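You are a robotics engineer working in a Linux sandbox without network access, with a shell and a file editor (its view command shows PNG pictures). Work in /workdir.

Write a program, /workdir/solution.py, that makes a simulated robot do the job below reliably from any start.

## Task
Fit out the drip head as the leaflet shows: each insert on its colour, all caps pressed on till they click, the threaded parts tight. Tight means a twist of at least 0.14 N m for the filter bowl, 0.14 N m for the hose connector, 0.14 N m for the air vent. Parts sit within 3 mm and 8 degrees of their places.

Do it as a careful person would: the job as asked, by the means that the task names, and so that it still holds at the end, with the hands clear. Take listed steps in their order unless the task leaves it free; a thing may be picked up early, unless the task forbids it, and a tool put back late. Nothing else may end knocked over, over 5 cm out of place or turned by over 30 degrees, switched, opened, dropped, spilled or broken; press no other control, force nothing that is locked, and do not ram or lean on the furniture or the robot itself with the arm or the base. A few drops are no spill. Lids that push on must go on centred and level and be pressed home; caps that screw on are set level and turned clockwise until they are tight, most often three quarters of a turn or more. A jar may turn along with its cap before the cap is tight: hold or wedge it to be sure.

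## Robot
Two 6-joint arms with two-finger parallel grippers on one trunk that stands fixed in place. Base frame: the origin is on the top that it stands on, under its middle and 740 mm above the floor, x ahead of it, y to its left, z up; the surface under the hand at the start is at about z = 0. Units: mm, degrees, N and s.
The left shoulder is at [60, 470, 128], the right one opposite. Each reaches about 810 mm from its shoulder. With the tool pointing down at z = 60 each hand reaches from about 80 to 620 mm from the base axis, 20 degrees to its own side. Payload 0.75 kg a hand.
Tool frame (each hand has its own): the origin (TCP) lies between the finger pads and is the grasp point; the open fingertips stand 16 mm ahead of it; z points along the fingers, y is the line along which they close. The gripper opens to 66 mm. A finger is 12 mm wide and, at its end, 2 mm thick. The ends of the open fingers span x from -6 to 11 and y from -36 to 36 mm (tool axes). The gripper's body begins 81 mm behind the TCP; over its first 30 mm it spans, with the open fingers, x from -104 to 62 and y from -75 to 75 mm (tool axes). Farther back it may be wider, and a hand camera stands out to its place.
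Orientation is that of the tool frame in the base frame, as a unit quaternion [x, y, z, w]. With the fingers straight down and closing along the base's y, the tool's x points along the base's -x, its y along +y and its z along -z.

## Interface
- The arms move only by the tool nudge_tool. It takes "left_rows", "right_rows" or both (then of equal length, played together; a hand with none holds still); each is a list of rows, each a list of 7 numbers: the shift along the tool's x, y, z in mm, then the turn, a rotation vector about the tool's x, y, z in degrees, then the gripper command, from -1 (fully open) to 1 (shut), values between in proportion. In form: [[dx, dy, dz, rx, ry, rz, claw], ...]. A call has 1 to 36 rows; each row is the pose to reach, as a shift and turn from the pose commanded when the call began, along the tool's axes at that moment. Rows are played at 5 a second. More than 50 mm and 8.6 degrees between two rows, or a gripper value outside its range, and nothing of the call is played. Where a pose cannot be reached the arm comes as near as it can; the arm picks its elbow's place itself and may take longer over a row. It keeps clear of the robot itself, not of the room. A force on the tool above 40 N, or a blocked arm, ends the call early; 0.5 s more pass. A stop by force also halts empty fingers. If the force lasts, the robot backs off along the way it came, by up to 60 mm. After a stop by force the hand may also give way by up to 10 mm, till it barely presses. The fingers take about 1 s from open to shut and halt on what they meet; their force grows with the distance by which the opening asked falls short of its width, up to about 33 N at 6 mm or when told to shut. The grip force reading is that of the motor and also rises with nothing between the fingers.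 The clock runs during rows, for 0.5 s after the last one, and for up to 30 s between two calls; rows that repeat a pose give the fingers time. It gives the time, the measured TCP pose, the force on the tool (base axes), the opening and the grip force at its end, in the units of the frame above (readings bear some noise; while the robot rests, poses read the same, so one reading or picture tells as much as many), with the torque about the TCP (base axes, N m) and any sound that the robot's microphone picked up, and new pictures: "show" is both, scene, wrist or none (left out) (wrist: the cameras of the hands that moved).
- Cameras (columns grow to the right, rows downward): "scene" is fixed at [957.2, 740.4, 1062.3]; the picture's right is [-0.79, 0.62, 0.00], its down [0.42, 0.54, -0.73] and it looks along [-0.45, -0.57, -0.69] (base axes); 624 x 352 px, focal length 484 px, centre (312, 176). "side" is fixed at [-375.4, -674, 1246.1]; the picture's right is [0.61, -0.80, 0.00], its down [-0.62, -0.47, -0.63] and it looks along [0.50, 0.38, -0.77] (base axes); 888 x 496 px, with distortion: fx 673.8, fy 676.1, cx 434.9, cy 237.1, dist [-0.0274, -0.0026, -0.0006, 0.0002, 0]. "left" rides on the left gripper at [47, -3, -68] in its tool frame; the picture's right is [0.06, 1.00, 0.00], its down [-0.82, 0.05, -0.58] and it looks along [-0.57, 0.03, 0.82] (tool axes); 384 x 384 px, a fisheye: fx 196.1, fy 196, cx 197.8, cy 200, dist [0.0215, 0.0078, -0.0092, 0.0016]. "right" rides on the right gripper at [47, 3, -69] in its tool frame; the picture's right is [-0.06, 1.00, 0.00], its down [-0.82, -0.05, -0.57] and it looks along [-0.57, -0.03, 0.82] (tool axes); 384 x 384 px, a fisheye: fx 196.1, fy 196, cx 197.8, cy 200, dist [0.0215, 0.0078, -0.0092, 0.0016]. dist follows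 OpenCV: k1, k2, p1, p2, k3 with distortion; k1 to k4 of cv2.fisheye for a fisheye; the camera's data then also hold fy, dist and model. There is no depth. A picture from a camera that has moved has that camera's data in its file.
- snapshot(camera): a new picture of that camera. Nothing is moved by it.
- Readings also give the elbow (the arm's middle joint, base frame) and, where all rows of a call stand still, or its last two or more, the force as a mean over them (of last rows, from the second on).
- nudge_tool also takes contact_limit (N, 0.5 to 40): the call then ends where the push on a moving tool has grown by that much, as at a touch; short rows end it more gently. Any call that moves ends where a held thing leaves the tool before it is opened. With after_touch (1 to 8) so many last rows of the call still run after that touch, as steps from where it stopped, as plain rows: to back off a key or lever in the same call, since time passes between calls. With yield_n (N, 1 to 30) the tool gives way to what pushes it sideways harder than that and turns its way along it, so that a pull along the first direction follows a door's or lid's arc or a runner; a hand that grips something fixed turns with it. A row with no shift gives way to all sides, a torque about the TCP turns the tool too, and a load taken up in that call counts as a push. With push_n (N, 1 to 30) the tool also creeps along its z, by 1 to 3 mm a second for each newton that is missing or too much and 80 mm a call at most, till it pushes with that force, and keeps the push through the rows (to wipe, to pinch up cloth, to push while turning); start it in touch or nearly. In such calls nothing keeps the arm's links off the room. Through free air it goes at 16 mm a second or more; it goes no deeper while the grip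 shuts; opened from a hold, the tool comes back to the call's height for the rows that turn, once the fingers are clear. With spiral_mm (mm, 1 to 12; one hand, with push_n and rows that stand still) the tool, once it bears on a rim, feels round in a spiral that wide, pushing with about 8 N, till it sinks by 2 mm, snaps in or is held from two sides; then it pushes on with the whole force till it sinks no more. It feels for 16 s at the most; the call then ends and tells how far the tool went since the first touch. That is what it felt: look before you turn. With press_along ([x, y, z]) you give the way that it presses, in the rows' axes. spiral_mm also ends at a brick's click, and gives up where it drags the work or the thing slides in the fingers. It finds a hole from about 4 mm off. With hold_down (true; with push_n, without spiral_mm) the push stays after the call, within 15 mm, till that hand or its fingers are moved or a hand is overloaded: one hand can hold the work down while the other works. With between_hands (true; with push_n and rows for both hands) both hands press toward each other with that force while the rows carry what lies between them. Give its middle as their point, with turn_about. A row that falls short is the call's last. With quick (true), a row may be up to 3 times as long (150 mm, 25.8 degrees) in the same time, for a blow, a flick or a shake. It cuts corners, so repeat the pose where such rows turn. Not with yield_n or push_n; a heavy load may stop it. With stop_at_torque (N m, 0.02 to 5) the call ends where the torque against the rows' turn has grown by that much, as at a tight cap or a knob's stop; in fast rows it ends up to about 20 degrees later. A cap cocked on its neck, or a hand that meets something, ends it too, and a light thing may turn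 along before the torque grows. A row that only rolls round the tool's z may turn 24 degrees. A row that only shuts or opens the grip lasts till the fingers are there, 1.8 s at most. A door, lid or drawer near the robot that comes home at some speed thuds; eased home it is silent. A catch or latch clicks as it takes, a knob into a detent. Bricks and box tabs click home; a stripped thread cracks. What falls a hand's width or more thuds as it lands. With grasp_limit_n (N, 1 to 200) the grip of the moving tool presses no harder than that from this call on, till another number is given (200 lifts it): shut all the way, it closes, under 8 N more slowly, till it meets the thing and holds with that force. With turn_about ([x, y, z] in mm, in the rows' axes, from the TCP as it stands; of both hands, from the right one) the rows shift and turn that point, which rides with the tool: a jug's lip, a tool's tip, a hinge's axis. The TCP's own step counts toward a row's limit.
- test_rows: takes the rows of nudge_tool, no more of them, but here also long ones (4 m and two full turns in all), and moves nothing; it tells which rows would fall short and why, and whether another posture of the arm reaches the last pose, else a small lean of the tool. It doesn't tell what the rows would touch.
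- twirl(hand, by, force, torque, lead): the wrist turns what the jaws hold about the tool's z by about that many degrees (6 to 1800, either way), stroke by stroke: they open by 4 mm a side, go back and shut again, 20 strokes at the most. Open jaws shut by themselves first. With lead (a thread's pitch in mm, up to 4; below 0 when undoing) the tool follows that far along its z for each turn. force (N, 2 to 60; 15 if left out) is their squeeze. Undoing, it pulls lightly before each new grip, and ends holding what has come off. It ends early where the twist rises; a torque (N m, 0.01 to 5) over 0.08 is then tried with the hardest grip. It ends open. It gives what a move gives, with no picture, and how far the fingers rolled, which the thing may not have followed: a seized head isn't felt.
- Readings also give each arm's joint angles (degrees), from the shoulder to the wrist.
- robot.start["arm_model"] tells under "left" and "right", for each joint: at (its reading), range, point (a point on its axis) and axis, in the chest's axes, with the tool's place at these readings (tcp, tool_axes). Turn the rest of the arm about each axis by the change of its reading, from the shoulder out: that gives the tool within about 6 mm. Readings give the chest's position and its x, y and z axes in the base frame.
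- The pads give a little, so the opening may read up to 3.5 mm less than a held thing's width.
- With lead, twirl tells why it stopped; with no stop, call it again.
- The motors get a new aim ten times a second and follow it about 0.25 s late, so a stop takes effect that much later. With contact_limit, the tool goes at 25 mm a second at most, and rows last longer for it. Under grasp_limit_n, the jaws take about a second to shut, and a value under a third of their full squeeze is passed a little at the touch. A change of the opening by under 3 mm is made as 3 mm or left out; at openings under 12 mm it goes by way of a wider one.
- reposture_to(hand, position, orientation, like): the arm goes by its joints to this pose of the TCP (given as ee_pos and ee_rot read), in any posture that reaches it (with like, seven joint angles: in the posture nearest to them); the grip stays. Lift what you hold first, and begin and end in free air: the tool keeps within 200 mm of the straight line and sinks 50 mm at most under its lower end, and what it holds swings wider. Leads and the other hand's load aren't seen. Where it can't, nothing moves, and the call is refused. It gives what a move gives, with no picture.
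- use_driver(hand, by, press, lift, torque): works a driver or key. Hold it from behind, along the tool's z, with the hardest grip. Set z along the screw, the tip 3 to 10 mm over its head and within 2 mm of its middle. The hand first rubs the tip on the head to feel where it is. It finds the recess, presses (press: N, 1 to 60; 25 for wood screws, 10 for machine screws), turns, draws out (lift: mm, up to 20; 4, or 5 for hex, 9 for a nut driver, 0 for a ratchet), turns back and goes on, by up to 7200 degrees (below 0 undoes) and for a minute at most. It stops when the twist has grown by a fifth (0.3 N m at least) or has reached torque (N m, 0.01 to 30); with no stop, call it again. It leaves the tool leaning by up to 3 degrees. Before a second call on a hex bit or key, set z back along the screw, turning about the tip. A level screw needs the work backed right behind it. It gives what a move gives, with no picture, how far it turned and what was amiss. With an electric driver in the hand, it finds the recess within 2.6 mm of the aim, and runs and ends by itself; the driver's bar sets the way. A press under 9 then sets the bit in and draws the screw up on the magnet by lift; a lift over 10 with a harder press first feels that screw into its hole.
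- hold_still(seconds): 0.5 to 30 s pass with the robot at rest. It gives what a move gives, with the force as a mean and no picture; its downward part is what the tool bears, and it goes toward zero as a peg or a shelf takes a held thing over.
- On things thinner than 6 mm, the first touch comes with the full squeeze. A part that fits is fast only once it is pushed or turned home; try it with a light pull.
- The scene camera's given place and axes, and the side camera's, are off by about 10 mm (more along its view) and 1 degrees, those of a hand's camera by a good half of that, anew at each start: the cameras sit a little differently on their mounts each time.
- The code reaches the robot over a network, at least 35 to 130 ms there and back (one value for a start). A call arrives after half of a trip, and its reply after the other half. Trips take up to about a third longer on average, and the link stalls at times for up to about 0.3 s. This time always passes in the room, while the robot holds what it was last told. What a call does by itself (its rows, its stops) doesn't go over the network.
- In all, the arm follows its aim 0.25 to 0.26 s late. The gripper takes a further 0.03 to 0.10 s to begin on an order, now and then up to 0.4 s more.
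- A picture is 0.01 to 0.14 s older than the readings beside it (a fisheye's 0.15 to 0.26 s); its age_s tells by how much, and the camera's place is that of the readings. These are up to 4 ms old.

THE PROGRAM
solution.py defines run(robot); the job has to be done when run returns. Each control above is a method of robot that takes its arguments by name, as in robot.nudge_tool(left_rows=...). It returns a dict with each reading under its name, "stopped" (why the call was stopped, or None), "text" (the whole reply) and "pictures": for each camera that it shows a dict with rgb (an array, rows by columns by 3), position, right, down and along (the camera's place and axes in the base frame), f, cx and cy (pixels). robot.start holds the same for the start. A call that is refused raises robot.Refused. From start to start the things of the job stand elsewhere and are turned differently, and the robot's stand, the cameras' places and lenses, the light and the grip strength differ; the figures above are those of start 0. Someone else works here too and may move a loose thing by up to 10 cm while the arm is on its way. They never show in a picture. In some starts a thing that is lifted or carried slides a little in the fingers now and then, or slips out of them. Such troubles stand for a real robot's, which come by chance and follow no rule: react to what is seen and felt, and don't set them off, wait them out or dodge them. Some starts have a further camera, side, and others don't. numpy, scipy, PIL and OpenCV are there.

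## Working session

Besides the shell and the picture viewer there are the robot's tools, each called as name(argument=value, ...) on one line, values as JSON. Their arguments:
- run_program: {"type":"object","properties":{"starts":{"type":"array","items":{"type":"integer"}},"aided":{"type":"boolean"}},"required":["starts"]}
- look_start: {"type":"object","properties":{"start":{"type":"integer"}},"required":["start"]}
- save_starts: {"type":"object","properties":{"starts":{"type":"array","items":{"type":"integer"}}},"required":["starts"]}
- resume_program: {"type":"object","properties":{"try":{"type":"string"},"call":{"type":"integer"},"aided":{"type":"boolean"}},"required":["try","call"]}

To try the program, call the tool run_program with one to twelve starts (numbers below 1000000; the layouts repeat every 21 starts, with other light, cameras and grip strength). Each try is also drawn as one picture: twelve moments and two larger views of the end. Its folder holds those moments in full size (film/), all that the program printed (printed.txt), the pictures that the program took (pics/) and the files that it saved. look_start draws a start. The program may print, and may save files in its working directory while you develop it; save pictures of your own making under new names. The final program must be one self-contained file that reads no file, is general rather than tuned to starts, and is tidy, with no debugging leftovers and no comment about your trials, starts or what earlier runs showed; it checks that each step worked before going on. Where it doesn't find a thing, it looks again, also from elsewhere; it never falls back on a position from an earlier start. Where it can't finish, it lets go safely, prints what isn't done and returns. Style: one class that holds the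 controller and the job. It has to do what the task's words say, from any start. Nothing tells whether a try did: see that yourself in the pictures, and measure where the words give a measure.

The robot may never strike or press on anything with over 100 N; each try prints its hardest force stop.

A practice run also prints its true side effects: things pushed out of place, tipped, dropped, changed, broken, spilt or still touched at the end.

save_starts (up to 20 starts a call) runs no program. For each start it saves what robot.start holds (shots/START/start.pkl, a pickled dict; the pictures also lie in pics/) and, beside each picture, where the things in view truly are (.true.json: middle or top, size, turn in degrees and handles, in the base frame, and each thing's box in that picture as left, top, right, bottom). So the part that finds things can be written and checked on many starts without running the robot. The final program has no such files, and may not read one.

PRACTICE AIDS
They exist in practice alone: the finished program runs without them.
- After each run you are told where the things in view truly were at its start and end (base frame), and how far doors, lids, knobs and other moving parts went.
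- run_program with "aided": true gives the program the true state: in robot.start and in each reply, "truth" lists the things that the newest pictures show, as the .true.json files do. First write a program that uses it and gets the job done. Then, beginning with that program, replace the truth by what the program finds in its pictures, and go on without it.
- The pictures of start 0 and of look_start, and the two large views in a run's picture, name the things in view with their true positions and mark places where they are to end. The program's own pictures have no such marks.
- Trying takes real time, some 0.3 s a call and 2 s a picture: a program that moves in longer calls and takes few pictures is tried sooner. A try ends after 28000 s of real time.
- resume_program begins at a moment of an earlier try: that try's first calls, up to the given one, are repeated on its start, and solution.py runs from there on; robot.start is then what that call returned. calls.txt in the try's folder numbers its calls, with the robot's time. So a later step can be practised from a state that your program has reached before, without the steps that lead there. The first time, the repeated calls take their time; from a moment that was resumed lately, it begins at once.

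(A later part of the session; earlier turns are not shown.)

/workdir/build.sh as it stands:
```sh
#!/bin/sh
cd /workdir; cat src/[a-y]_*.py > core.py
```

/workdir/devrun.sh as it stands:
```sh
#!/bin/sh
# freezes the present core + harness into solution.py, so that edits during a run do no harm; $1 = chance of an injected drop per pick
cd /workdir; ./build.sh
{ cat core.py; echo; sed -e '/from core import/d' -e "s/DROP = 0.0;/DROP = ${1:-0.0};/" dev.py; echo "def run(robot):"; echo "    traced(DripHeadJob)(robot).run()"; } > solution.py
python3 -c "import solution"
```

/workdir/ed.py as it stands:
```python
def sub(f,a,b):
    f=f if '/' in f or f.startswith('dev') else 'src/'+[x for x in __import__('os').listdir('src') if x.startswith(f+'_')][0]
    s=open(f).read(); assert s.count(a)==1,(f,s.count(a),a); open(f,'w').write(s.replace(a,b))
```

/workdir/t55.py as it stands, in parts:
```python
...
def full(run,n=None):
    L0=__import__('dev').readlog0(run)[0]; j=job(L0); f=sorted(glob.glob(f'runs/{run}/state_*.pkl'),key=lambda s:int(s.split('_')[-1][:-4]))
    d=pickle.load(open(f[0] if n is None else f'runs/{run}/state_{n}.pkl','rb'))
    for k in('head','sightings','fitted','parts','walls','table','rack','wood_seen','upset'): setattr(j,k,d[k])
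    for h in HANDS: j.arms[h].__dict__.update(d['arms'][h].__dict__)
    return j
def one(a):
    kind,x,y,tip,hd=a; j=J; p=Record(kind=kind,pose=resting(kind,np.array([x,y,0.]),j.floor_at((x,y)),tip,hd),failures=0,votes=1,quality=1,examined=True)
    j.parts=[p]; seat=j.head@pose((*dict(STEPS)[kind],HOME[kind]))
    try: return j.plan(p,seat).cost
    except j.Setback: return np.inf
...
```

View /workdir/tmp/a.png

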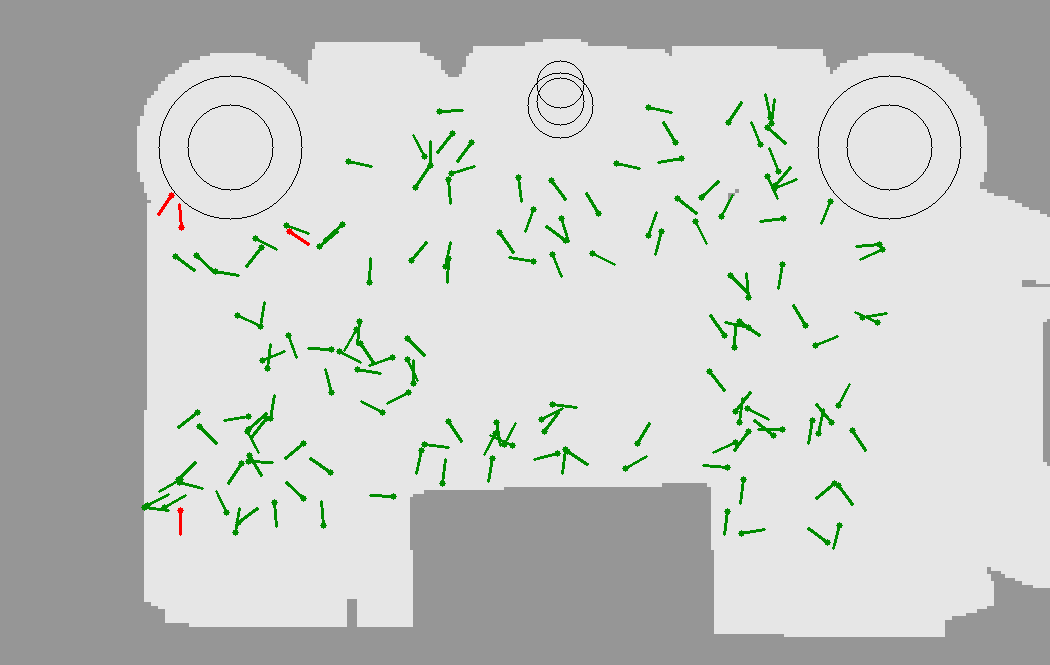

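```bash
cd /workdir && grep -n "SETBACK\|DROP\|inspect" runs/018_start127/dev.txt | cut -c1-220 | head -30
```

```text
41:[75 t164]    ! DROP yellow in head frame [ -62. -370.  101.] [('yellow fl', [222.0, -454.0, 6.0], 90, [-1.0, 13.0])]
42:[75 t164] SETBACK the right hand was stopped: FAKE: a held thing left the tool
43:[77 t166]   inspect [ 263. -442.    0.] True [('yellow', 219, -458, 6, 90, 0.4)]
58:[92 t196]   inspect [ 219. -458.    6.] True [('yellow', 218, -458, 6, 90, 1.4)]
61:[92 t196] SETBACK there is no safe way to move the yellow part
62:[93 t198] SETBACK there is no safe way to move the yellow part
63:[93 t198] SETBACK there is no safe way to move the yellow part
64:[93 t198] SETBACK there is no safe way to move the yellow part
65:[93 t198] SETBACK there is no safe way to move the yellow part
66:[93 t198] SETBACK there is no safe way to move the yellow part
67:[93 t198] SETBACK there is no safe way to move the yellow part
68:[93 t198] SETBACK there is no safe way to move the yellow part
69:[93 t198] SETBACK there is no safe way to move the yellow part
70:[93 t198] SETBACK there is no safe way to move the yellow part
71:[93 t198] SETBACK there is no safe way to move the yellow part
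72:[93 t198] SETBACK there is no safe way to move the yellow part
73:[93 t198] SETBACK there is no safe way to move the yellow part
74:[93 t198] SETBACK there is no safe way to move the yellow part
75:[93 t198] SETBACK there is no safe way to move the yellow part
76:[93 t198] SETBACK there is no safe way to move the yellow part
77:[93 t198] SETBACK there is no safe way to move the yellow part
78:[93 t198] SETBACK there is no safe way to move the yellow part
79:[93 t198] SETBACK there is no safe way to move the yellow part
```

```bash
cd /workdir && cat > t60.py <<'E'
from t55 import *
import t55
j=full('018_start127'); t55.J=j
print([(m['range']) for m in j.robot.start['arm_model']['right']['joints']] if hasattr(j.robot,'start') and 'joints' in j.robot.start['arm_model']['right'] else j.robot.start['arm_model']['right'])
for (x,y) in((218,-458),(200,-470),(185,-470),(240,-470),(190,-380)):
    print(x,y,[round(float(one(('yellow',x,y,90,h)))) if np.isfinite(one(('yellow',x,y,90,h))) else 'X' for h in range(0,180,15)])
E
python3 t60.py 2>&1 | cut -c1-700
```

```text
{'at': [22.74, -11.82, 0.0, 80.17, -0.03, 112.22, 22.66], 'range': [[-175.0, 175.0], [-104.0, 70.0], [0.0, 0.0], [2.0, 178.0], [-175.0, 175.0], [-105.0, 126.0], [-175.0, 175.0]], 'point': [[60.0, -470.0, -48.0], [60.0, -470.0, 0.0], [60.0, -470.0, 0.0], [57.1, -471.2, 305.9], [228.5, -399.4, 379.7], [314.2, -363.5, 416.6], [313.3, -363.9, 311.8]], 'axis': [[0.0, 0.0, 1.0], [-0.3865, 0.9223, 0.0], [0.0, 0.0, 0.0], [-0.3865, 0.9223, 0.0], [0.8572, 0.3592, 0.369], [-0.3863, 0.9224, -0.0005], [-0.009, -0.0043, -1.0]], 'slides': [False, False, False, False, False, False, False], 'tcp': [312.5, -364.3, 216.8], 'tool_axes': [[-1.0, -0.0004, 0.0082], [-0.0004, 1.0, -0.0043], [-0.0082, -0.0043, -1.0]
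218 -458 [14, 14, 14, 15, 16, 17, 17, 'X', 31, 30, 14, 14]
200 -470 [14, 14, 15, 15, 17, 17, 29, 'X', 'X', 31, 17, 14]
185 -470 [14, 15, 15, 16, 18, 20, 'X', 'X', 'X', 'X', 18, 15]
240 -470 [14, 14, 14, 14, 15, 16, 17, 31, 30, 29, 16, 14]
190 -380 [31, 33, 38, 43, 48, 58, 'X', 42, 32, 'X', 56, 37]
```

```bash
cd /workdir && python3 - <<'E'
from ed import sub
sub('f',"(np.abs(tools[:, 2, 1]) < 0.12)","(np.abs(tools[:, 2, 1]) < 0.36)")
sub('f',"+ 1.5 * part.failures * self.chance","+ 60 * np.abs(tools[:, 2, 1]) + 1.5 * part.failures * self.chance")
sub('a',"(90, -90, 70, -70, 110, -110, 62, -118),","(90, -90, 70, -70, 110, -110),")
E
./build.sh; python3 t60.py 2>&1 | tail -5; python3 t55.py red 90 150; python3 t55.py cap 90 100; python3 t55.py connector 90 60;  python3 t55.py cap 0 200; python3 t55.py red 0 200
```

```text
218 -458 [14, 14, 14, 15, 16, 17, 17, 33, 40, 34, 14, 14]
200 -470 [14, 14, 15, 15, 17, 17, 29, 48, 54, 40, 17, 14]
185 -470 [14, 15, 15, 16, 18, 20, 34, 57, 55, 45, 18, 15]
240 -470 [14, 14, 14, 14, 15, 16, 17, 32, 39, 37, 16, 14]
190 -380 [31, 33, 38, 43, 49, 58, 'X', 42, 32, 38, 49, 37]
red 90 fail 0.006666666666666667 cost>40 0.02666666666666667 time 0.92633895556132
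cap 90 fail 0.03 cost>40 0.04 time 0.8788690805435181
connector 90 fail 0.1 cost>40 0.18333333333333332 time 0.9912185192108154
cap 0 fail 0.01 cost>40 0.01 time 0.21364169120788573
red 0 fail 0.01 cost>40 0.01 time 0.26404236555099486
```

```bash
cd /workdir && ./devrun.sh && grep -n "DROP = " solution.py
```

```text
1684:        DROP = 0.0; fuse = None
```

run_program(starts=[228,229,230,210,219,220,221,223,225,211,212,213], aided=true)

```text
start 228: the program ran to its end; ended at 836 s after 425 calls; force stops 0; side effects: none; picture: runs/019_start228/film.png
truly, at the start (base frame, mm): red flow insert middle [590.0, -170.0, 17.0], turned 160.0 degrees; blue flow insert middle [456.0, -461.0, 17.0], turned -73.0 degrees; yellow flow insert middle [65.0, -262.0, 17.0], turned -135.0 degrees; yellow flow insert middle [393.0, -371.0, 17.0], turned -95.0 degrees; red flow insert middle [379.0, -314.0, 17.0], turned -52.0 degrees; blue flow insert middle [463.0, -244.0, 17.0], turned -64.0 degrees; filter screen middle [215.0, 23.0, 28.0], turned 152.0 degrees; clear outlet cap middle [314.0, -518.0, 21.0], turned -89.0 degrees; clear outlet cap middle [427.0, -333.0, 21.0], turned -86.0 degrees; blanking cap middle [487.0, -316.0, 8.0], turned 162.0 degrees; clear outlet cap middle [379.0, -415.0, 21.0], turned 154.0 degrees; clear outlet cap middle [182.0, -487.0, 21.0], turned -73.0 degrees; clear outlet cap middle [112.0, -56.0, 21.0], turned 30.0 degrees; clear outlet cap middle [379.0, -200.0, 21.0], turned 86.0 degrees; blanking cap middle [168.0, -387.0, 8.0], turned -84.0 degrees; filter bowl middle [209.0, 306.0, 33.0], turned -162.0 degrees
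truly, at the end (base frame, mm): red flow insert middle [358.0, 5.0, 55.0], turned -173.0 degrees; blue flow insert middle [358.0, -45.0, 55.0], turned -24.0 degrees; yellow flow insert middle [358.0, -145.0, 55.0], turned -175.0 degrees; yellow flow insert middle [302.0, 5.0, 55.0], turned -64.0 degrees; red flow insert middle [302.0, -45.0, 55.0], turned -13.0 degrees; blue flow insert middle [302.0, -95.0, 55.0], turned -34.0 degrees; filter screen middle [329.0, 73.0, 66.0], turned 162.0 degrees; clear outlet cap middle [358.0, -145.0, 67.0], turned -99.0 degrees; clear outlet cap middle [302.0, -45.0, 67.0], turned -46.0 degrees; blanking cap middle [302.0, -145.0, 54.0], turned -168.0 degrees; clear outlet cap middle [302.0, 5.0, 67.0], turned -156.0 degrees; clear outlet cap middle [358.0, 5.0, 67.0], turned 117.0 degrees; clear outlet cap middle [358.0, -45.0, 67.0], turned 0.0 degrees; clear outlet cap middle [302.0, -95.0, 67.0], turned 86.0 degrees; blanking cap middle [358.0, -95.0, 54.0], turned 55.0 degrees; filter bowl middle [330.0, 73.0, 71.0], turned -4.0 degrees

start 229: the program ran to its end; ended at 844 s after 414 calls; force stops 0; side effects: none; picture: runs/019_start229/film.png
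truly, at the start (base frame, mm): red flow insert middle [353.0, -403.0, 17.0], turned 10.0 degrees; blue flow insert middle [257.0, -270.0, 27.0], turned -94.0 degrees; yellow flow insert middle [292.0, -427.0, 17.0], turned -44.0 degrees; yellow flow insert middle [472.0, -394.0, 17.0], turned 145.0 degrees; red flow insert middle [308.0, -470.0, 17.0], turned -13.0 degrees; blue flow insert middle [492.0, -253.0, 17.0], turned -17.0 degrees; filter screen middle [162.0, 197.0, 28.0], turned -89.0 degrees; clear outlet cap middle [346.0, -233.0, 21.0], turned -117.0 degrees; clear outlet cap middle [487.0, 27.0, 21.0], turned 156.0 degrees; blanking cap middle [549.0, -375.0, 8.0], turned 160.0 degrees; clear outlet cap middle [147.0, -222.0, 21.0], turned -46.0 degrees; clear outlet cap middle [356.0, -336.0, 21.0], turned -26.0 degrees; clear outlet cap middle [94.0, -104.0, 21.0], turned -2.0 degrees; clear outlet cap middle [429.0, -426.0, 21.0], turned 97.0 degrees; blanking cap middle [498.0, -324.0, 8.0], turned 110.0 degrees; filter bowl middle [59.0, 171.0, 33.0], turned -101.0 degrees
truly, at the end (base frame, mm): red flow insert middle [302.0, -45.0, 55.0], turned 60.0 degrees; blue flow insert middle [358.0, -45.0, 55.0], turned -82.0 degrees; yellow flow insert middle [358.0, -145.0, 55.0], turned -5.0 degrees; yellow flow insert middle [302.0, 5.0, 55.0], turned -164.0 degrees; red flow insert middle [358.0, 5.0, 55.0], turned -92.0 degrees; blue flow insert middle [303.0, -95.0, 55.0], turned 14.0 degrees; clear outlet cap middle [302.0, -45.0, 67.0], turned -96.0 degrees; clear outlet cap middle [358.0, 5.0, 67.0], turned -124.0 degrees; blanking cap middle [302.0, -145.0, 54.0], turned -159.0 degrees; clear outlet cap middle [358.0, -45.0, 67.0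], turned -64.0 degrees; clear outlet cap middle [302.0, 5.0, 67.0], turned 15.0 degrees; clear outlet cap middle [358.0, -145.0, 67.0], turned -30.0 degrees; clear outlet cap middle [302.0, -95.0, 67.0], turned 148.0 degrees; blanking cap middle [358.0, -95.0, 54.0], turned 141.0 degrees; filter bowl middle [330.0, 73.0, 71.0], turned 95.0 degrees; hose connector middle [296.0, 138.0, 60.0], turned 99.0 degrees

start 230: the program ran to its end; ended at 825 s after 412 calls; force stops 0; side effects: none; picture: runs/019_start230/film.png
truly, at the start (base frame, mm): red flow insert middle [383.0, -211.0, 6.0], turned -18.0 degrees; blue flow insert middle [141.0, -127.0, 17.0], turned 104.0 degrees; yellow flow insert middle [336.0, -232.0, 17.0], turned 51.0 degrees; yellow flow insert middle [207.0, -129.0, 17.0], turned 28.0 degrees; red flow insert middle [210.0, -201.0, 17.0], turned 3.0 degrees; blue flow insert middle [219.0, -462.0, 17.0], turned -174.0 degrees; filter screen middle [172.0, 52.0, 28.0], turned -5.0 degrees; clear outlet cap middle [436.0, -355.0, 21.0], turned -7.0 degrees; clear outlet cap middle [413.0, -252.0, 21.0], turned 157.0 degrees; blanking cap middle [446.0, -201.0, 8.0], turned -118.0 degrees; clear outlet cap middle [322.0, -543.0, 21.0], turned 63.0 degrees; clear outlet cap middle [421.0, 45.0, 21.0], turned -5.0 degrees; clear outlet cap middle [100.0, -247.0, 21.0], turned 70.0 degrees; clear outlet cap middle [222.0, -520.0, 21.0], turned -79.0 degrees; blanking cap middle [347.0, -345.0, 8.0], turned 150.0 degrees; filter bowl middle [38.0, 190.0, 33.0], turned -24.0 degrees
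truly, at the end (base frame, mm): red flow insert middle [358.0, 5.0, 55.0], turned 132.0 degrees; blue flow insert middle [302.0, -95.0, 55.0], turned 94.0 degrees; yellow flow insert middle [302.0, 5.0, 55.0], turned 71.0 degrees; yellow flow insert middle [358.0, -145.0, 55.0], turned 17.0 degrees; red flow insert middle [302.0, -45.0, 55.0], turned 3.0 degrees; blue flow insert middle [358.0, -45.0, 55.0], turned -33.0 degrees; filter screen middle [330.0, 73.0, 66.0], turned 15.0 degrees; clear outlet cap middle [302.0, -45.0, 67.0], turned 33.0 degrees; clear outlet cap middle [302.0, -95.0, 67.0], turned -172.0 degrees; blanking cap middle [302.0, -145.0, 54.0], turned -98.0 degrees; clear outlet cap middle [358.0, 5.0, 67.0], turned -101.0 degrees; clear outlet cap middle [358.0, -145.0, 67.0], turned -5.0 degrees; clear outlet cap middle [302.0, 5.0, 67.0], turned 159.0 degrees; clear outlet cap middle [358.0, -45.0, 67.0], turned -148.0 degrees; blanking cap middle [358.0, -95.0, 54.0], turned -180.0 degrees; filter bowl middle [330.0, 73.0, 71.0], turned 176.0 degrees

start 210: the program ran to its end; ended at 774 s after 390 calls; force stops 0; side effects: none; picture: runs/019_start210/film.png
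truly, at the start (base frame, mm): red flow insert middle [263.0, -17.0, 29.0], turned 163.0 degrees; blue flow insert middle [280.0, -430.0, 17.0], turned 118.0 degrees; yellow flow insert middle [126.0, -188.0, 17.0], turned -77.0 degrees; yellow flow insert middle [510.0, -130.0, 17.0], turned -77.0 degrees; red flow insert middle [428.0, -194.0, 17.0], turned 125.0 degrees; blue flow insert middle [459.0, -372.0, 17.0], turned -34.0 degrees; filter screen middle [235.0, 387.0, 28.0], turned 16.0 degrees; clear outlet cap middle [338.0, -340.0, 21.0], turned 124.0 degrees; clear outlet cap middle [119.0, -85.0, 21.0], turned 93.0 degrees; blanking cap middle [446.0, -297.0, 8.0], turned 53.0 degrees; clear outlet cap middle [546.0, -270.0, 21.0], turned -8.0 degrees; clear outlet cap middle [443.0, 3.0, 21.0], turned 8.0 degrees; clear outlet cap middle [569.0, -452.0, 21.0], turned 18.0 degrees; clear outlet cap middle [382.0, -236.0, 21.0], turned 175.0 degrees; blanking cap middle [475.0, -191.0, 8.0], turned 80.0 degrees; filter bowl middle [487.0, 173.0, 33.0], turned -133.0 degrees
truly, at the end (base frame, mm): red flow insert middle [358.0, 5.0, 55.0], turned -137.0 degrees; blue flow insert middle [358.0, -45.0, 55.0], turned 168.0 degrees; yellow flow insert middle [358.0, -145.0, 55.0], turned -108.0 degrees; yellow flow insert middle [302.0, 5.0, 55.0], turned -65.0 degrees; red flow insert middle [302.0, -45.0, 55.0], turned 144.0 degrees; blue flow insert middle [301.0, -95.0, 55.0], turned 14.0 degrees; filter screen middle [330.0, 73.0, 66.0], turned 35.0 degrees; clear outlet cap middle [358.0, -45.0, 67.0], turned 163.0 degrees; clear outlet cap middle [358.0, 5.0, 67.0], turned 72.0 degrees; blanking cap middle [358.0, -95.0, 54.0], turned 83.0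 degrees; clear outlet cap middle [302.0, -45.0, 67.0], turned 31.0 degrees; clear outlet cap middle [302.0, -95.0, 67.0], turned 17.0 degrees; clear outlet cap middle [302.0, 5.0, 67.0], turned 78.0 degrees; clear outlet cap middle [358.0, -145.0, 67.0], turned -175.0 degrees; blanking cap middle [302.0, -145.0, 54.0], turned 99.0 degrees; filter bowl middle [330.0, 73.0, 71.0], turned 11.0 degrees

start 219: the program ran to its end; ended at 802 s after 397 calls; force stops 0; side effects: none; picture: runs/019_start219/film.png
truly, at the start (base frame, mm): red flow insert middle [263.0, -381.0, 6.0], turned -70.0 degrees; blue flow insert middle [188.0, -204.0, 17.0], turned -135.0 degrees; yellow flow insert middle [204.0, -431.0, 17.0], turned 92.0 degrees; yellow flow insert middle [199.0, 50.0, 17.0], turned -48.0 degrees; red flow insert middle [138.0, -125.0, 17.0], turned 106.0 degrees; blue flow insert middle [407.0, -511.0, 17.0], turned -33.0 degrees; filter screen middle [434.0, 173.0, 28.0], turned 176.0 degrees; clear outlet cap middle [445.0, -120.0, 21.0], turned -28.0 degrees; clear outlet cap middle [568.0, -437.0, 21.0], turned 47.0 degrees; blanking cap middle [418.0, -378.0, 8.0], turned 103.0 degrees; clear outlet cap middle [343.0, -450.0, 21.0], turned -104.0 degrees; clear outlet cap middle [476.0, -58.0, 21.0], turned 71.0 degrees; clear outlet cap middle [56.0, -288.0, 21.0], turned -9.0 degrees; clear outlet cap middle [514.0, -232.0, 21.0], turned -126.0 degrees; blanking cap middle [442.0, -241.0, 8.0], turned -31.0 degrees; filter bowl middle [462.0, 98.0, 33.0], turned -48.0 degrees
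truly, at the end (base frame, mm): red flow insert middle [358.0, 5.0, 55.0], turned 155.0 degrees; blue flow insert middle [358.0, -45.0, 55.0], turned -145.0 degrees; yellow flow insert middle [302.0, 5.0, 55.0], turned 52.0 degrees; yellow flow insert middle [358.0, -145.0, 55.0], turned -75.0 degrees; red flow insert middle [302.0, -45.0, 55.0], turned 87.0 degrees; blue flow insert middle [302.0, -95.0, 55.0], turned -33.0 degrees; filter screen middle [331.0, 74.0, 66.0], turned 157.0 degrees; clear outlet cap middle [302.0, -45.0, 67.0], turned -8.0 degrees; clear outlet cap middle [302.0, 5.0, 67.0], turned 106.0 degrees; blanking cap middle [358.0, -95.0, 54.0], turned 144.0 degrees; clear outlet cap middle [358.0, -145.0, 67.0], turned -54.0 degrees; clear outlet cap middle [358.0, 5.0, 67.0], turned 92.0 degrees; clear outlet cap middle [358.0, -45.0, 67.0], turned -129.0 degrees; clear outlet cap middle [302.0, -95.0, 67.0], turned -96.0 degrees; blanking cap middle [302.0, -145.0, 54.0], turned -10.0 degrees; filter bowl middle [330.0, 73.0, 71.0], turned 97.0 degrees

start 220: the program ran to its end; ended at 975 s after 485 calls; force stops 0; side effects: none; picture: runs/019_start220/film.png
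truly, at the start (base frame, mm): red flow insert middle [434.0, -488.0, 17.0], turned -15.0 degrees; blue flow insert middle [418.0, -43.0, 6.0], turned -83.0 degrees; yellow flow insert middle [468.0, -267.0, 17.0], turned 180.0 degrees; yellow flow insert middle [59.0, -248.0, 17.0], turned -45.0 degrees; red flow insert middle [196.0, -132.0, 17.0], turned -121.0 degrees; blue flow insert middle [200.0, -166.0, 17.0], turned 152.0 degrees; filter screen middle [211.0, 2.0, 28.0], turned -131.0 degrees; clear outlet cap middle [334.0, -338.0, 21.0], turned 79.0 degrees; clear outlet cap middle [442.0, 8.0, 21.0], turned 23.0 degrees; blanking cap middle [562.0, -389.0, 8.0], turned -172.0 degrees; clear outlet cap middle [59.0, -164.0, 21.0], turned -60.0 degrees; clear outlet cap middle [67.0, -312.0, 21.0], turned -19.0 degrees; clear outlet cap middle [108.0, -42.0, 21.0], turned 14.0 degrees; clear outlet cap middle [404.0, -300.0, 21.0], turned -29.0 degrees; blanking cap middle [478.0, -46.0, 8.0], turned 17.0 degrees; filter bowl middle [141.0, 109.0, 33.0], turned 127.0 degrees
truly, at the end (base frame, mm): red flow insert middle [358.0, 5.0, 55.0], turned 45.0 degrees; blue flow insert middle [358.0, -45.0, 55.0], turned -41.0 degrees; yellow flow insert middle [302.0, 5.0, 55.0], turned -150.0 degrees; yellow flow insert middle [358.0, -145.0, 55.0], turned -76.0 degrees; red flow insert middle [302.0, -45.0, 55.0], turned -131.0 degrees; blue flow insert middle [302.0, -95.0, 55.0], turned 142.0 degrees; filter screen middle [330.0, 74.0, 66.0], turned -121.0 degrees; clear outlet cap middle [302.0, 5.0, 67.0], turned 108.0 degrees; clear outlet cap middle [302.0, -95.0, 67.0], turned -75.0 degrees; blanking cap middle [302.0, -145.0, 54.0], turned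 -132.0 degrees; clear outlet cap middle [358.0, -145.0, 67.0], turned -100.0 degrees; clear outlet cap middle [358.0, 5.0, 67.0], turned 52.0 degrees; clear outlet cap middle [358.0, -45.0, 67.0], turned 21.0 degrees; clear outlet cap middle [302.0, -45.0, 67.0], turned 1.0 degrees; blanking cap middle [358.0, -95.0, 54.0], turned 16.0 degrees; filter bowl middle [330.0, 73.0, 71.0], turned -92.0 degrees

start 221: the program ran to its end; ended at 806 s after 400 calls; force stops 0; side effects: none; picture: runs/019_start221/film.png
truly, at the start (base frame, mm): red flow insert middle [261.0, -137.0, 29.0], turned 108.0 degrees; blue flow insert middle [513.0, -207.0, 17.0], turned 67.0 degrees; yellow flow insert middle [280.0, -282.0, 27.0], turned -159.0 degrees; yellow flow insert middle [357.0, -532.0, 17.0], turned -130.0 degrees; red flow insert middle [192.0, 19.0, 17.0], turned -96.0 degrees; blue flow insert middle [264.0, -222.0, 17.0], turned 149.0 degrees; filter screen middle [499.0, 162.0, 28.0], turned -72.0 degrees; clear outlet cap middle [543.0, -265.0, 21.0], turned 42.0 degrees; clear outlet cap middle [388.0, -384.0, 21.0], turned -104.0 degrees; blanking cap middle [378.0, -229.0, 8.0], turned 140.0 degrees; clear outlet cap middle [264.0, -450.0, 21.0], turned -57.0 degrees; clear outlet cap middle [516.0, -367.0, 21.0], turned -11.0 degrees; clear outlet cap middle [459.0, -444.0, 21.0], turned 136.0 degrees; clear outlet cap middle [175.0, -85.0, 21.0], turned -57.0 degrees; blanking cap middle [451.0, -147.0, 8.0], turned 101.0 degrees; filter bowl middle [307.0, 347.0, 33.0], turned 16.0 degrees
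truly, at the end (base frame, mm): red flow insert middle [302.0, -45.0, 55.0], turned 145.0 degrees; blue flow insert middle [302.0, -95.0, 55.0], turned 93.0 degrees; yellow flow insert middle [302.0, 5.0, 55.0], turned -138.0 degrees; yellow flow insert middle [358.0, -145.0, 55.0], turned -140.0 degrees; red flow insert middle [358.0, 5.0, 55.0], turned -87.0 degrees; blue flow insert middle [358.0, -45.0, 55.0], turned 150.0 degrees; clear outlet cap middle [302.0, -95.0, 67.0], turned 82.0 degrees; clear outlet cap middle [358.0, -145.0, 67.0], turned -54.0 degrees; blanking cap middle [358.0, -95.0, 54.0], turned 150.0 degrees; clear outlet cap middle [358.0, -45.0, 67.0], turned -17.0 degrees; clear outlet cap middle [302.0, -45.0, 67.0], turned 40.0 degrees; clear outlet cap middle [302.0, 5.0, 67.0], turned -165.0 degrees; clear outlet cap middle [358.0, 5.0, 67.0], turned -37.0 degrees; blanking cap middle [302.0, -145.0, 54.0], turned 111.0 degrees; filter bowl middle [330.0, 73.0, 71.0], turned 151.0 degrees; hose connector middle [296.0, 138.0, 60.0], turned 164.0 degrees

start 223: the program ran to its end; ended at 844 s after 419 calls; force stops 0; side effects: none; picture: runs/019_start223/film.png
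truly, at the start (base frame, mm): red flow insert middle [102.0, -54.0, 17.0], turned 14.0 degrees; blue flow insert middle [187.0, -566.0, 17.0], turned -101.0 degrees; yellow flow insert middle [395.0, -516.0, 17.0], turned 85.0 degrees; yellow flow insert middle [100.0, -340.0, 6.0], turned 142.0 degrees; red flow insert middle [91.0, 10.0, 17.0], turned 88.0 degrees; blue flow insert middle [197.0, -340.0, 6.0], turned 11.0 degrees; filter screen middle [10.0, 95.0, 28.0], turned 159.0 degrees; clear outlet cap middle [129.0, -272.0, 21.0], turned -126.0 degrees; clear outlet cap middle [192.0, -239.0, 21.0], turned -51.0 degrees; blanking cap middle [409.0, -378.0, 8.0], turned -25.0 degrees; clear outlet cap middle [374.0, -219.0, 21.0], turned -179.0 degrees; clear outlet cap middle [356.0, -331.0, 21.0], turned -127.0 degrees; clear outlet cap middle [512.0, -423.0, 21.0], turned 72.0 degrees; clear outlet cap middle [439.0, -118.0, 21.0], turned 55.0 degrees; blanking cap middle [342.0, -518.0, 8.0], turned -4.0 degrees; filter bowl middle [432.0, 294.0, 33.0], turned -35.0 degrees
truly, at the end (base frame, mm): red flow insert middle [252.0, -145.0, 55.0], turned -6.0 degrees; blue flow insert middle [252.0, -195.0, 55.0], turned -51.0 degrees; yellow flow insert middle [252.0, -95.0, 55.0], turned 155.0 degrees; yellow flow insert middle [308.0, -245.0, 55.0], turned 28.0 degrees; red flow insert middle [308.0, -95.0, 55.0], turned 108.0 degrees; blue flow insert middle [308.0, -145.0, 55.0], turned -59.0 degrees; filter screen middle [281.0, -27.0, 66.0], turned 158.0 degrees; clear outlet cap middle [308.0, -95.0, 67.0], turned -136.0 degrees; clear outlet cap middle [308.0, -145.0, 67.0], turned -11.0 degrees; blanking cap middle [252.0, -245.0, 54.0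], turned 15.0 degrees; clear outlet cap middle [252.0, -95.0, 67.0], turned -150.0 degrees; clear outlet cap middle [308.0, -245.0, 67.0], turned -108.0 degrees; clear outlet cap middle [252.0, -145.0, 67.0], turned 122.0 degrees; clear outlet cap middle [252.0, -195.0, 67.0], turned 65.0 degrees; blanking cap middle [308.0, -195.0, 54.0], turned 58.0 degrees; filter bowl middle [280.0, -27.0, 71.0], turned 86.0 degrees

start 225: the program ran to its end; ended at 928 s after 476 calls; force stops 0; side effects: none; picture: runs/019_start225/film.png
truly, at the start (base frame, mm): red flow insert middle [415.0, -124.0, 17.0], turned -78.0 degrees; blue flow insert middle [280.0, -285.0, 17.0], turned -25.0 degrees; yellow flow insert middle [57.0, -71.0, 17.0], turned -6.0 degrees; yellow flow insert middle [351.0, -336.0, 17.0], turned -140.0 degrees; red flow insert middle [383.0, -122.0, 17.0], turned 62.0 degrees; blue flow insert middle [214.0, -163.0, 29.0], turned -175.0 degrees; filter screen middle [88.0, 260.0, 28.0], turned -156.0 degrees; clear outlet cap middle [214.0, -528.0, 21.0], turned 169.0 degrees; clear outlet cap middle [421.0, -51.0, 21.0], turned 44.0 degrees; blanking cap middle [387.0, -411.0, 8.0], turned 13.0 degrees; clear outlet cap middle [280.0, -335.0, 21.0], turned 87.0 degrees; clear outlet cap middle [26.0, -264.0, 21.0], turned 119.0 degrees; clear outlet cap middle [405.0, -220.0, 21.0], turned -77.0 degrees; clear outlet cap middle [470.0, -342.0, 21.0], turned 44.0 degrees; blanking cap middle [371.0, -513.0, 8.0], turned 19.0 degrees; filter bowl middle [158.0, -14.0, 33.0], turned -57.0 degrees
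truly, at the end (base frame, mm): red flow insert middle [252.0, -95.0, 55.0], turned -59.0 degrees; blue flow insert middle [252.0, -145.0, 55.0], turned -5.0 degrees; yellow flow insert middle [308.0, -195.0, 55.0], turned 64.0 degrees; yellow flow insert middle [252.0, -45.0, 55.0], turned -90.0 degrees; red flow insert middle [308.0, -45.0, 55.0], turned 72.0 degrees; blue flow insert middle [308.0, -95.0, 55.0], turned -114.0 degrees; filter screen middle [280.0, 22.0, 66.0], turned -77.0 degrees; clear outlet cap middle [308.0, -45.0, 67.0], turned 168.0 degrees; clear outlet cap middle [252.0, -145.0, 67.0], turned 52.0 degrees; blanking cap middle [252.0, -195.0, 54.0], turned 63.0 degrees; clear outlet cap middle [308.0, -195.0, 67.0], turned 106.0 degrees; clear outlet cap middle [308.0, -95.0, 67.0], turned 78.0 degrees; clear outlet cap middle [252.0, -45.0, 67.0], turned -47.0 degrees; clear outlet cap middle [252.0, -95.0, 67.0], turned 83.0 degrees; blanking cap middle [308.0, -145.0, 54.0], turned 78.0 degrees; filter bowl middle [280.0, 23.0, 71.0], turned 124.0 degrees

start 211: the program ran to its end; ended at 759 s after 394 calls; force stops 0; side effects: none; picture: runs/019_start211/film.png
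truly, at the start (base frame, mm): red flow insert middle [136.0, -90.0, 17.0], turned 170.0 degrees; blue flow insert middle [384.0, -219.0, 17.0], turned -105.0 degrees; yellow flow insert middle [266.0, -438.0, 17.0], turned 170.0 degrees; yellow flow insert middle [229.0, 34.0, 17.0], turned -12.0 degrees; red flow insert middle [440.0, -334.0, 17.0], turned -50.0 degrees; blue flow insert middle [370.0, -348.0, 17.0], turned 24.0 degrees; filter screen middle [136.0, 44.0, 28.0], turned 157.0 degrees; clear outlet cap middle [212.0, -137.0, 21.0], turned 1.0 degrees; clear outlet cap middle [338.0, -279.0, 21.0], turned 29.0 degrees; blanking cap middle [492.0, -46.0, 8.0], turned 87.0 degrees; clear outlet cap middle [498.0, -394.0, 21.0], turned 180.0 degrees; clear outlet cap middle [482.0, 70.0, 21.0], turned 119.0 degrees; clear outlet cap middle [146.0, -137.0, 21.0], turned 178.0 degrees; clear outlet cap middle [386.0, -440.0, 21.0], turned -145.0 degrees; blanking cap middle [417.0, -270.0, 8.0], turned 115.0 degrees; filter bowl middle [431.0, 157.0, 33.0], turned -21.0 degrees
truly, at the end (base frame, mm): red flow insert middle [358.0, 5.0, 55.0], turned 149.0 degrees; blue flow insert middle [302.0, -95.0, 55.0], turned -86.0 degrees; yellow flow insert middle [302.0, 5.0, 55.0], turned -118.0 degrees; yellow flow insert middle [358.0, -145.0, 55.0], turned -32.0 degrees; red flow insert middle [302.0, -45.0, 55.0], turned -33.0 degrees; blue flow insert middle [358.0, -45.0, 55.0], turned 64.0 degrees; filter screen middle [330.0, 73.0, 66.0], turned 177.0 degrees; clear outlet cap middle [358.0, -145.0, 67.0], turned -20.0 degrees; clear outlet cap middle [302.0, 5.0, 67.0], turned 59.0 degrees; blanking cap middle [358.0, -95.0, 54.0], turned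 96.0 degrees; clear outlet cap middle [302.0, -95.0, 67.0], turned -132.0 degrees; clear outlet cap middle [358.0, 5.0, 67.0], turned 100.0 degrees; clear outlet cap middle [358.0, -45.0, 67.0], turned 158.0 degrees; clear outlet cap middle [302.0, -45.0, 67.0], turned -85.0 degrees; blanking cap middle [302.0, -145.0, 54.0], turned 134.0 degrees; filter bowl middle [330.0, 73.0, 71.0], turned 124.0 degrees

start 212: the program ran to its end; ended at 790 s after 401 calls; force stops 0; side effects: none; picture: runs/019_start212/film.png
truly, at the start (base frame, mm): red flow insert middle [248.0, -259.0, 17.0], turned 127.0 degrees; blue flow insert middle [452.0, -368.0, 17.0], turned 86.0 degrees; yellow flow insert middle [355.0, -583.0, 17.0], turned 82.0 degrees; yellow flow insert middle [191.0, -492.0, 17.0], turned -160.0 degrees; red flow insert middle [482.0, -405.0, 17.0], turned 175.0 degrees; blue flow insert middle [400.0, -268.0, 17.0], turned 75.0 degrees; filter screen middle [351.0, 240.0, 28.0], turned -86.0 degrees; clear outlet cap middle [453.0, -34.0, 21.0], turned 77.0 degrees; clear outlet cap middle [462.0, -173.0, 21.0], turned 73.0 degrees; blanking cap middle [465.0, -483.0, 8.0], turned 137.0 degrees; clear outlet cap middle [472.0, -97.0, 21.0], turned -160.0 degrees; clear outlet cap middle [297.0, -530.0, 21.0], turned 28.0 degrees; clear outlet cap middle [211.0, 19.0, 21.0], turned -137.0 degrees; clear outlet cap middle [150.0, -367.0, 21.0], turned 102.0 degrees; blanking cap middle [61.0, -279.0, 8.0], turned 106.0 degrees; filter bowl middle [138.0, -50.0, 33.0], turned -85.0 degrees
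truly, at the end (base frame, mm): red flow insert middle [358.0, -45.0, 55.0], turned 128.0 degrees; blue flow insert middle [302.0, -145.0, 55.0], turned 127.0 degrees; yellow flow insert middle [358.0, -195.0, 55.0], turned 53.0 degrees; yellow flow insert middle [302.0, -45.0, 55.0], turned -139.0 degrees; red flow insert middle [302.0, -95.0, 55.0], turned -132.0 degrees; blue flow insert middle [358.0, -95.0, 55.0], turned 96.0 degrees; filter screen middle [330.0, 23.0, 66.0], turned -105.0 degrees; clear outlet cap middle [302.0, -145.0, 67.0], turned 98.0 degrees; clear outlet cap middle [302.0, -45.0, 67.0], turned 94.0 degrees; blanking cap middle [302.0, -195.0, 54.0], turned -173.0 degrees; clear outlet cap middle [302.0, -95.0, 67.0], turned -135.0 degrees; clear outlet cap middle [358.0, -195.0, 67.0], turned 85.0 degrees; clear outlet cap middle [358.0, -45.0, 67.0], turned -156.0 degrees; clear outlet cap middle [358.0, -95.0, 67.0], turned 46.0 degrees; blanking cap middle [358.0, -145.0, 54.0], turned 76.0 degrees; filter bowl middle [330.0, 23.0, 71.0], turned 91.0 degrees

start 213: the program ran to its end; ended at 783 s after 400 calls; force stops 0; side effects: none; picture: runs/019_start213/film.png
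truly, at the start (base frame, mm): red flow insert middle [62.0, -317.0, 17.0], turned -89.0 degrees; blue flow insert middle [449.0, -392.0, 17.0], turned 0.0 degrees; yellow flow insert middle [492.0, -152.0, 17.0], turned -132.0 degrees; yellow flow insert middle [333.0, -332.0, 17.0], turned -23.0 degrees; red flow insert middle [472.0, -463.0, 17.0], turned -15.0 degrees; blue flow insert middle [97.0, -130.0, 17.0], turned 11.0 degrees; filter screen middle [119.0, 89.0, 28.0], turned -148.0 degrees; clear outlet cap middle [477.0, -255.0, 21.0], turned -29.0 degrees; clear outlet cap middle [171.0, -380.0, 21.0], turned -13.0 degrees; blanking cap middle [397.0, -280.0, 8.0], turned 160.0 degrees; clear outlet cap middle [483.0, -323.0, 21.0], turned -41.0 degrees; clear outlet cap middle [473.0, -34.0, 21.0], turned -2.0 degrees; clear outlet cap middle [141.0, -67.0, 21.0], turned -141.0 degrees; clear outlet cap middle [527.0, -483.0, 21.0], turned -86.0 degrees; blanking cap middle [231.0, -515.0, 8.0], turned -13.0 degrees; filter bowl middle [219.0, 272.0, 33.0], turned 11.0 degrees
truly, at the end (base frame, mm): red flow insert middle [358.0, 6.0, 55.0], turned 121.0 degrees; blue flow insert middle [302.0, -95.0, 55.0], turned 49.0 degrees; yellow flow insert middle [302.0, 5.0, 55.0], turned -113.0 degrees; yellow flow insert middle [358.0, -145.0, 55.0], turned -4.0 degrees; red flow insert middle [302.0, -45.0, 55.0], turned 44.0 degrees; blue flow insert middle [358.0, -45.0, 55.0], turned -10.0 degrees; filter screen middle [331.0, 73.0, 66.0], turned -119.0 degrees; clear outlet cap middle [302.0, -95.0, 67.0], turned 0.0 degrees; clear outlet cap middle [358.0, -145.0, 67.0], turned -63.0 degrees; blanking cap middle [302.0, -145.0, 54.0], turned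 180.0 degrees; clear outlet cap middle [302.0, -45.0, 67.0], turned -2.0 degrees; clear outlet cap middle [358.0, 5.0, 67.0], turned 8.0 degrees; clear outlet cap middle [358.0, -45.0, 67.0], turned -163.0 degrees; clear outlet cap middle [302.0, 5.0, 67.0], turned -27.0 degrees; blanking cap middle [358.0, -95.0, 54.0], turned 7.0 degrees; filter bowl middle [330.0, 73.0, 71.0], turned 164.0 degrees
```

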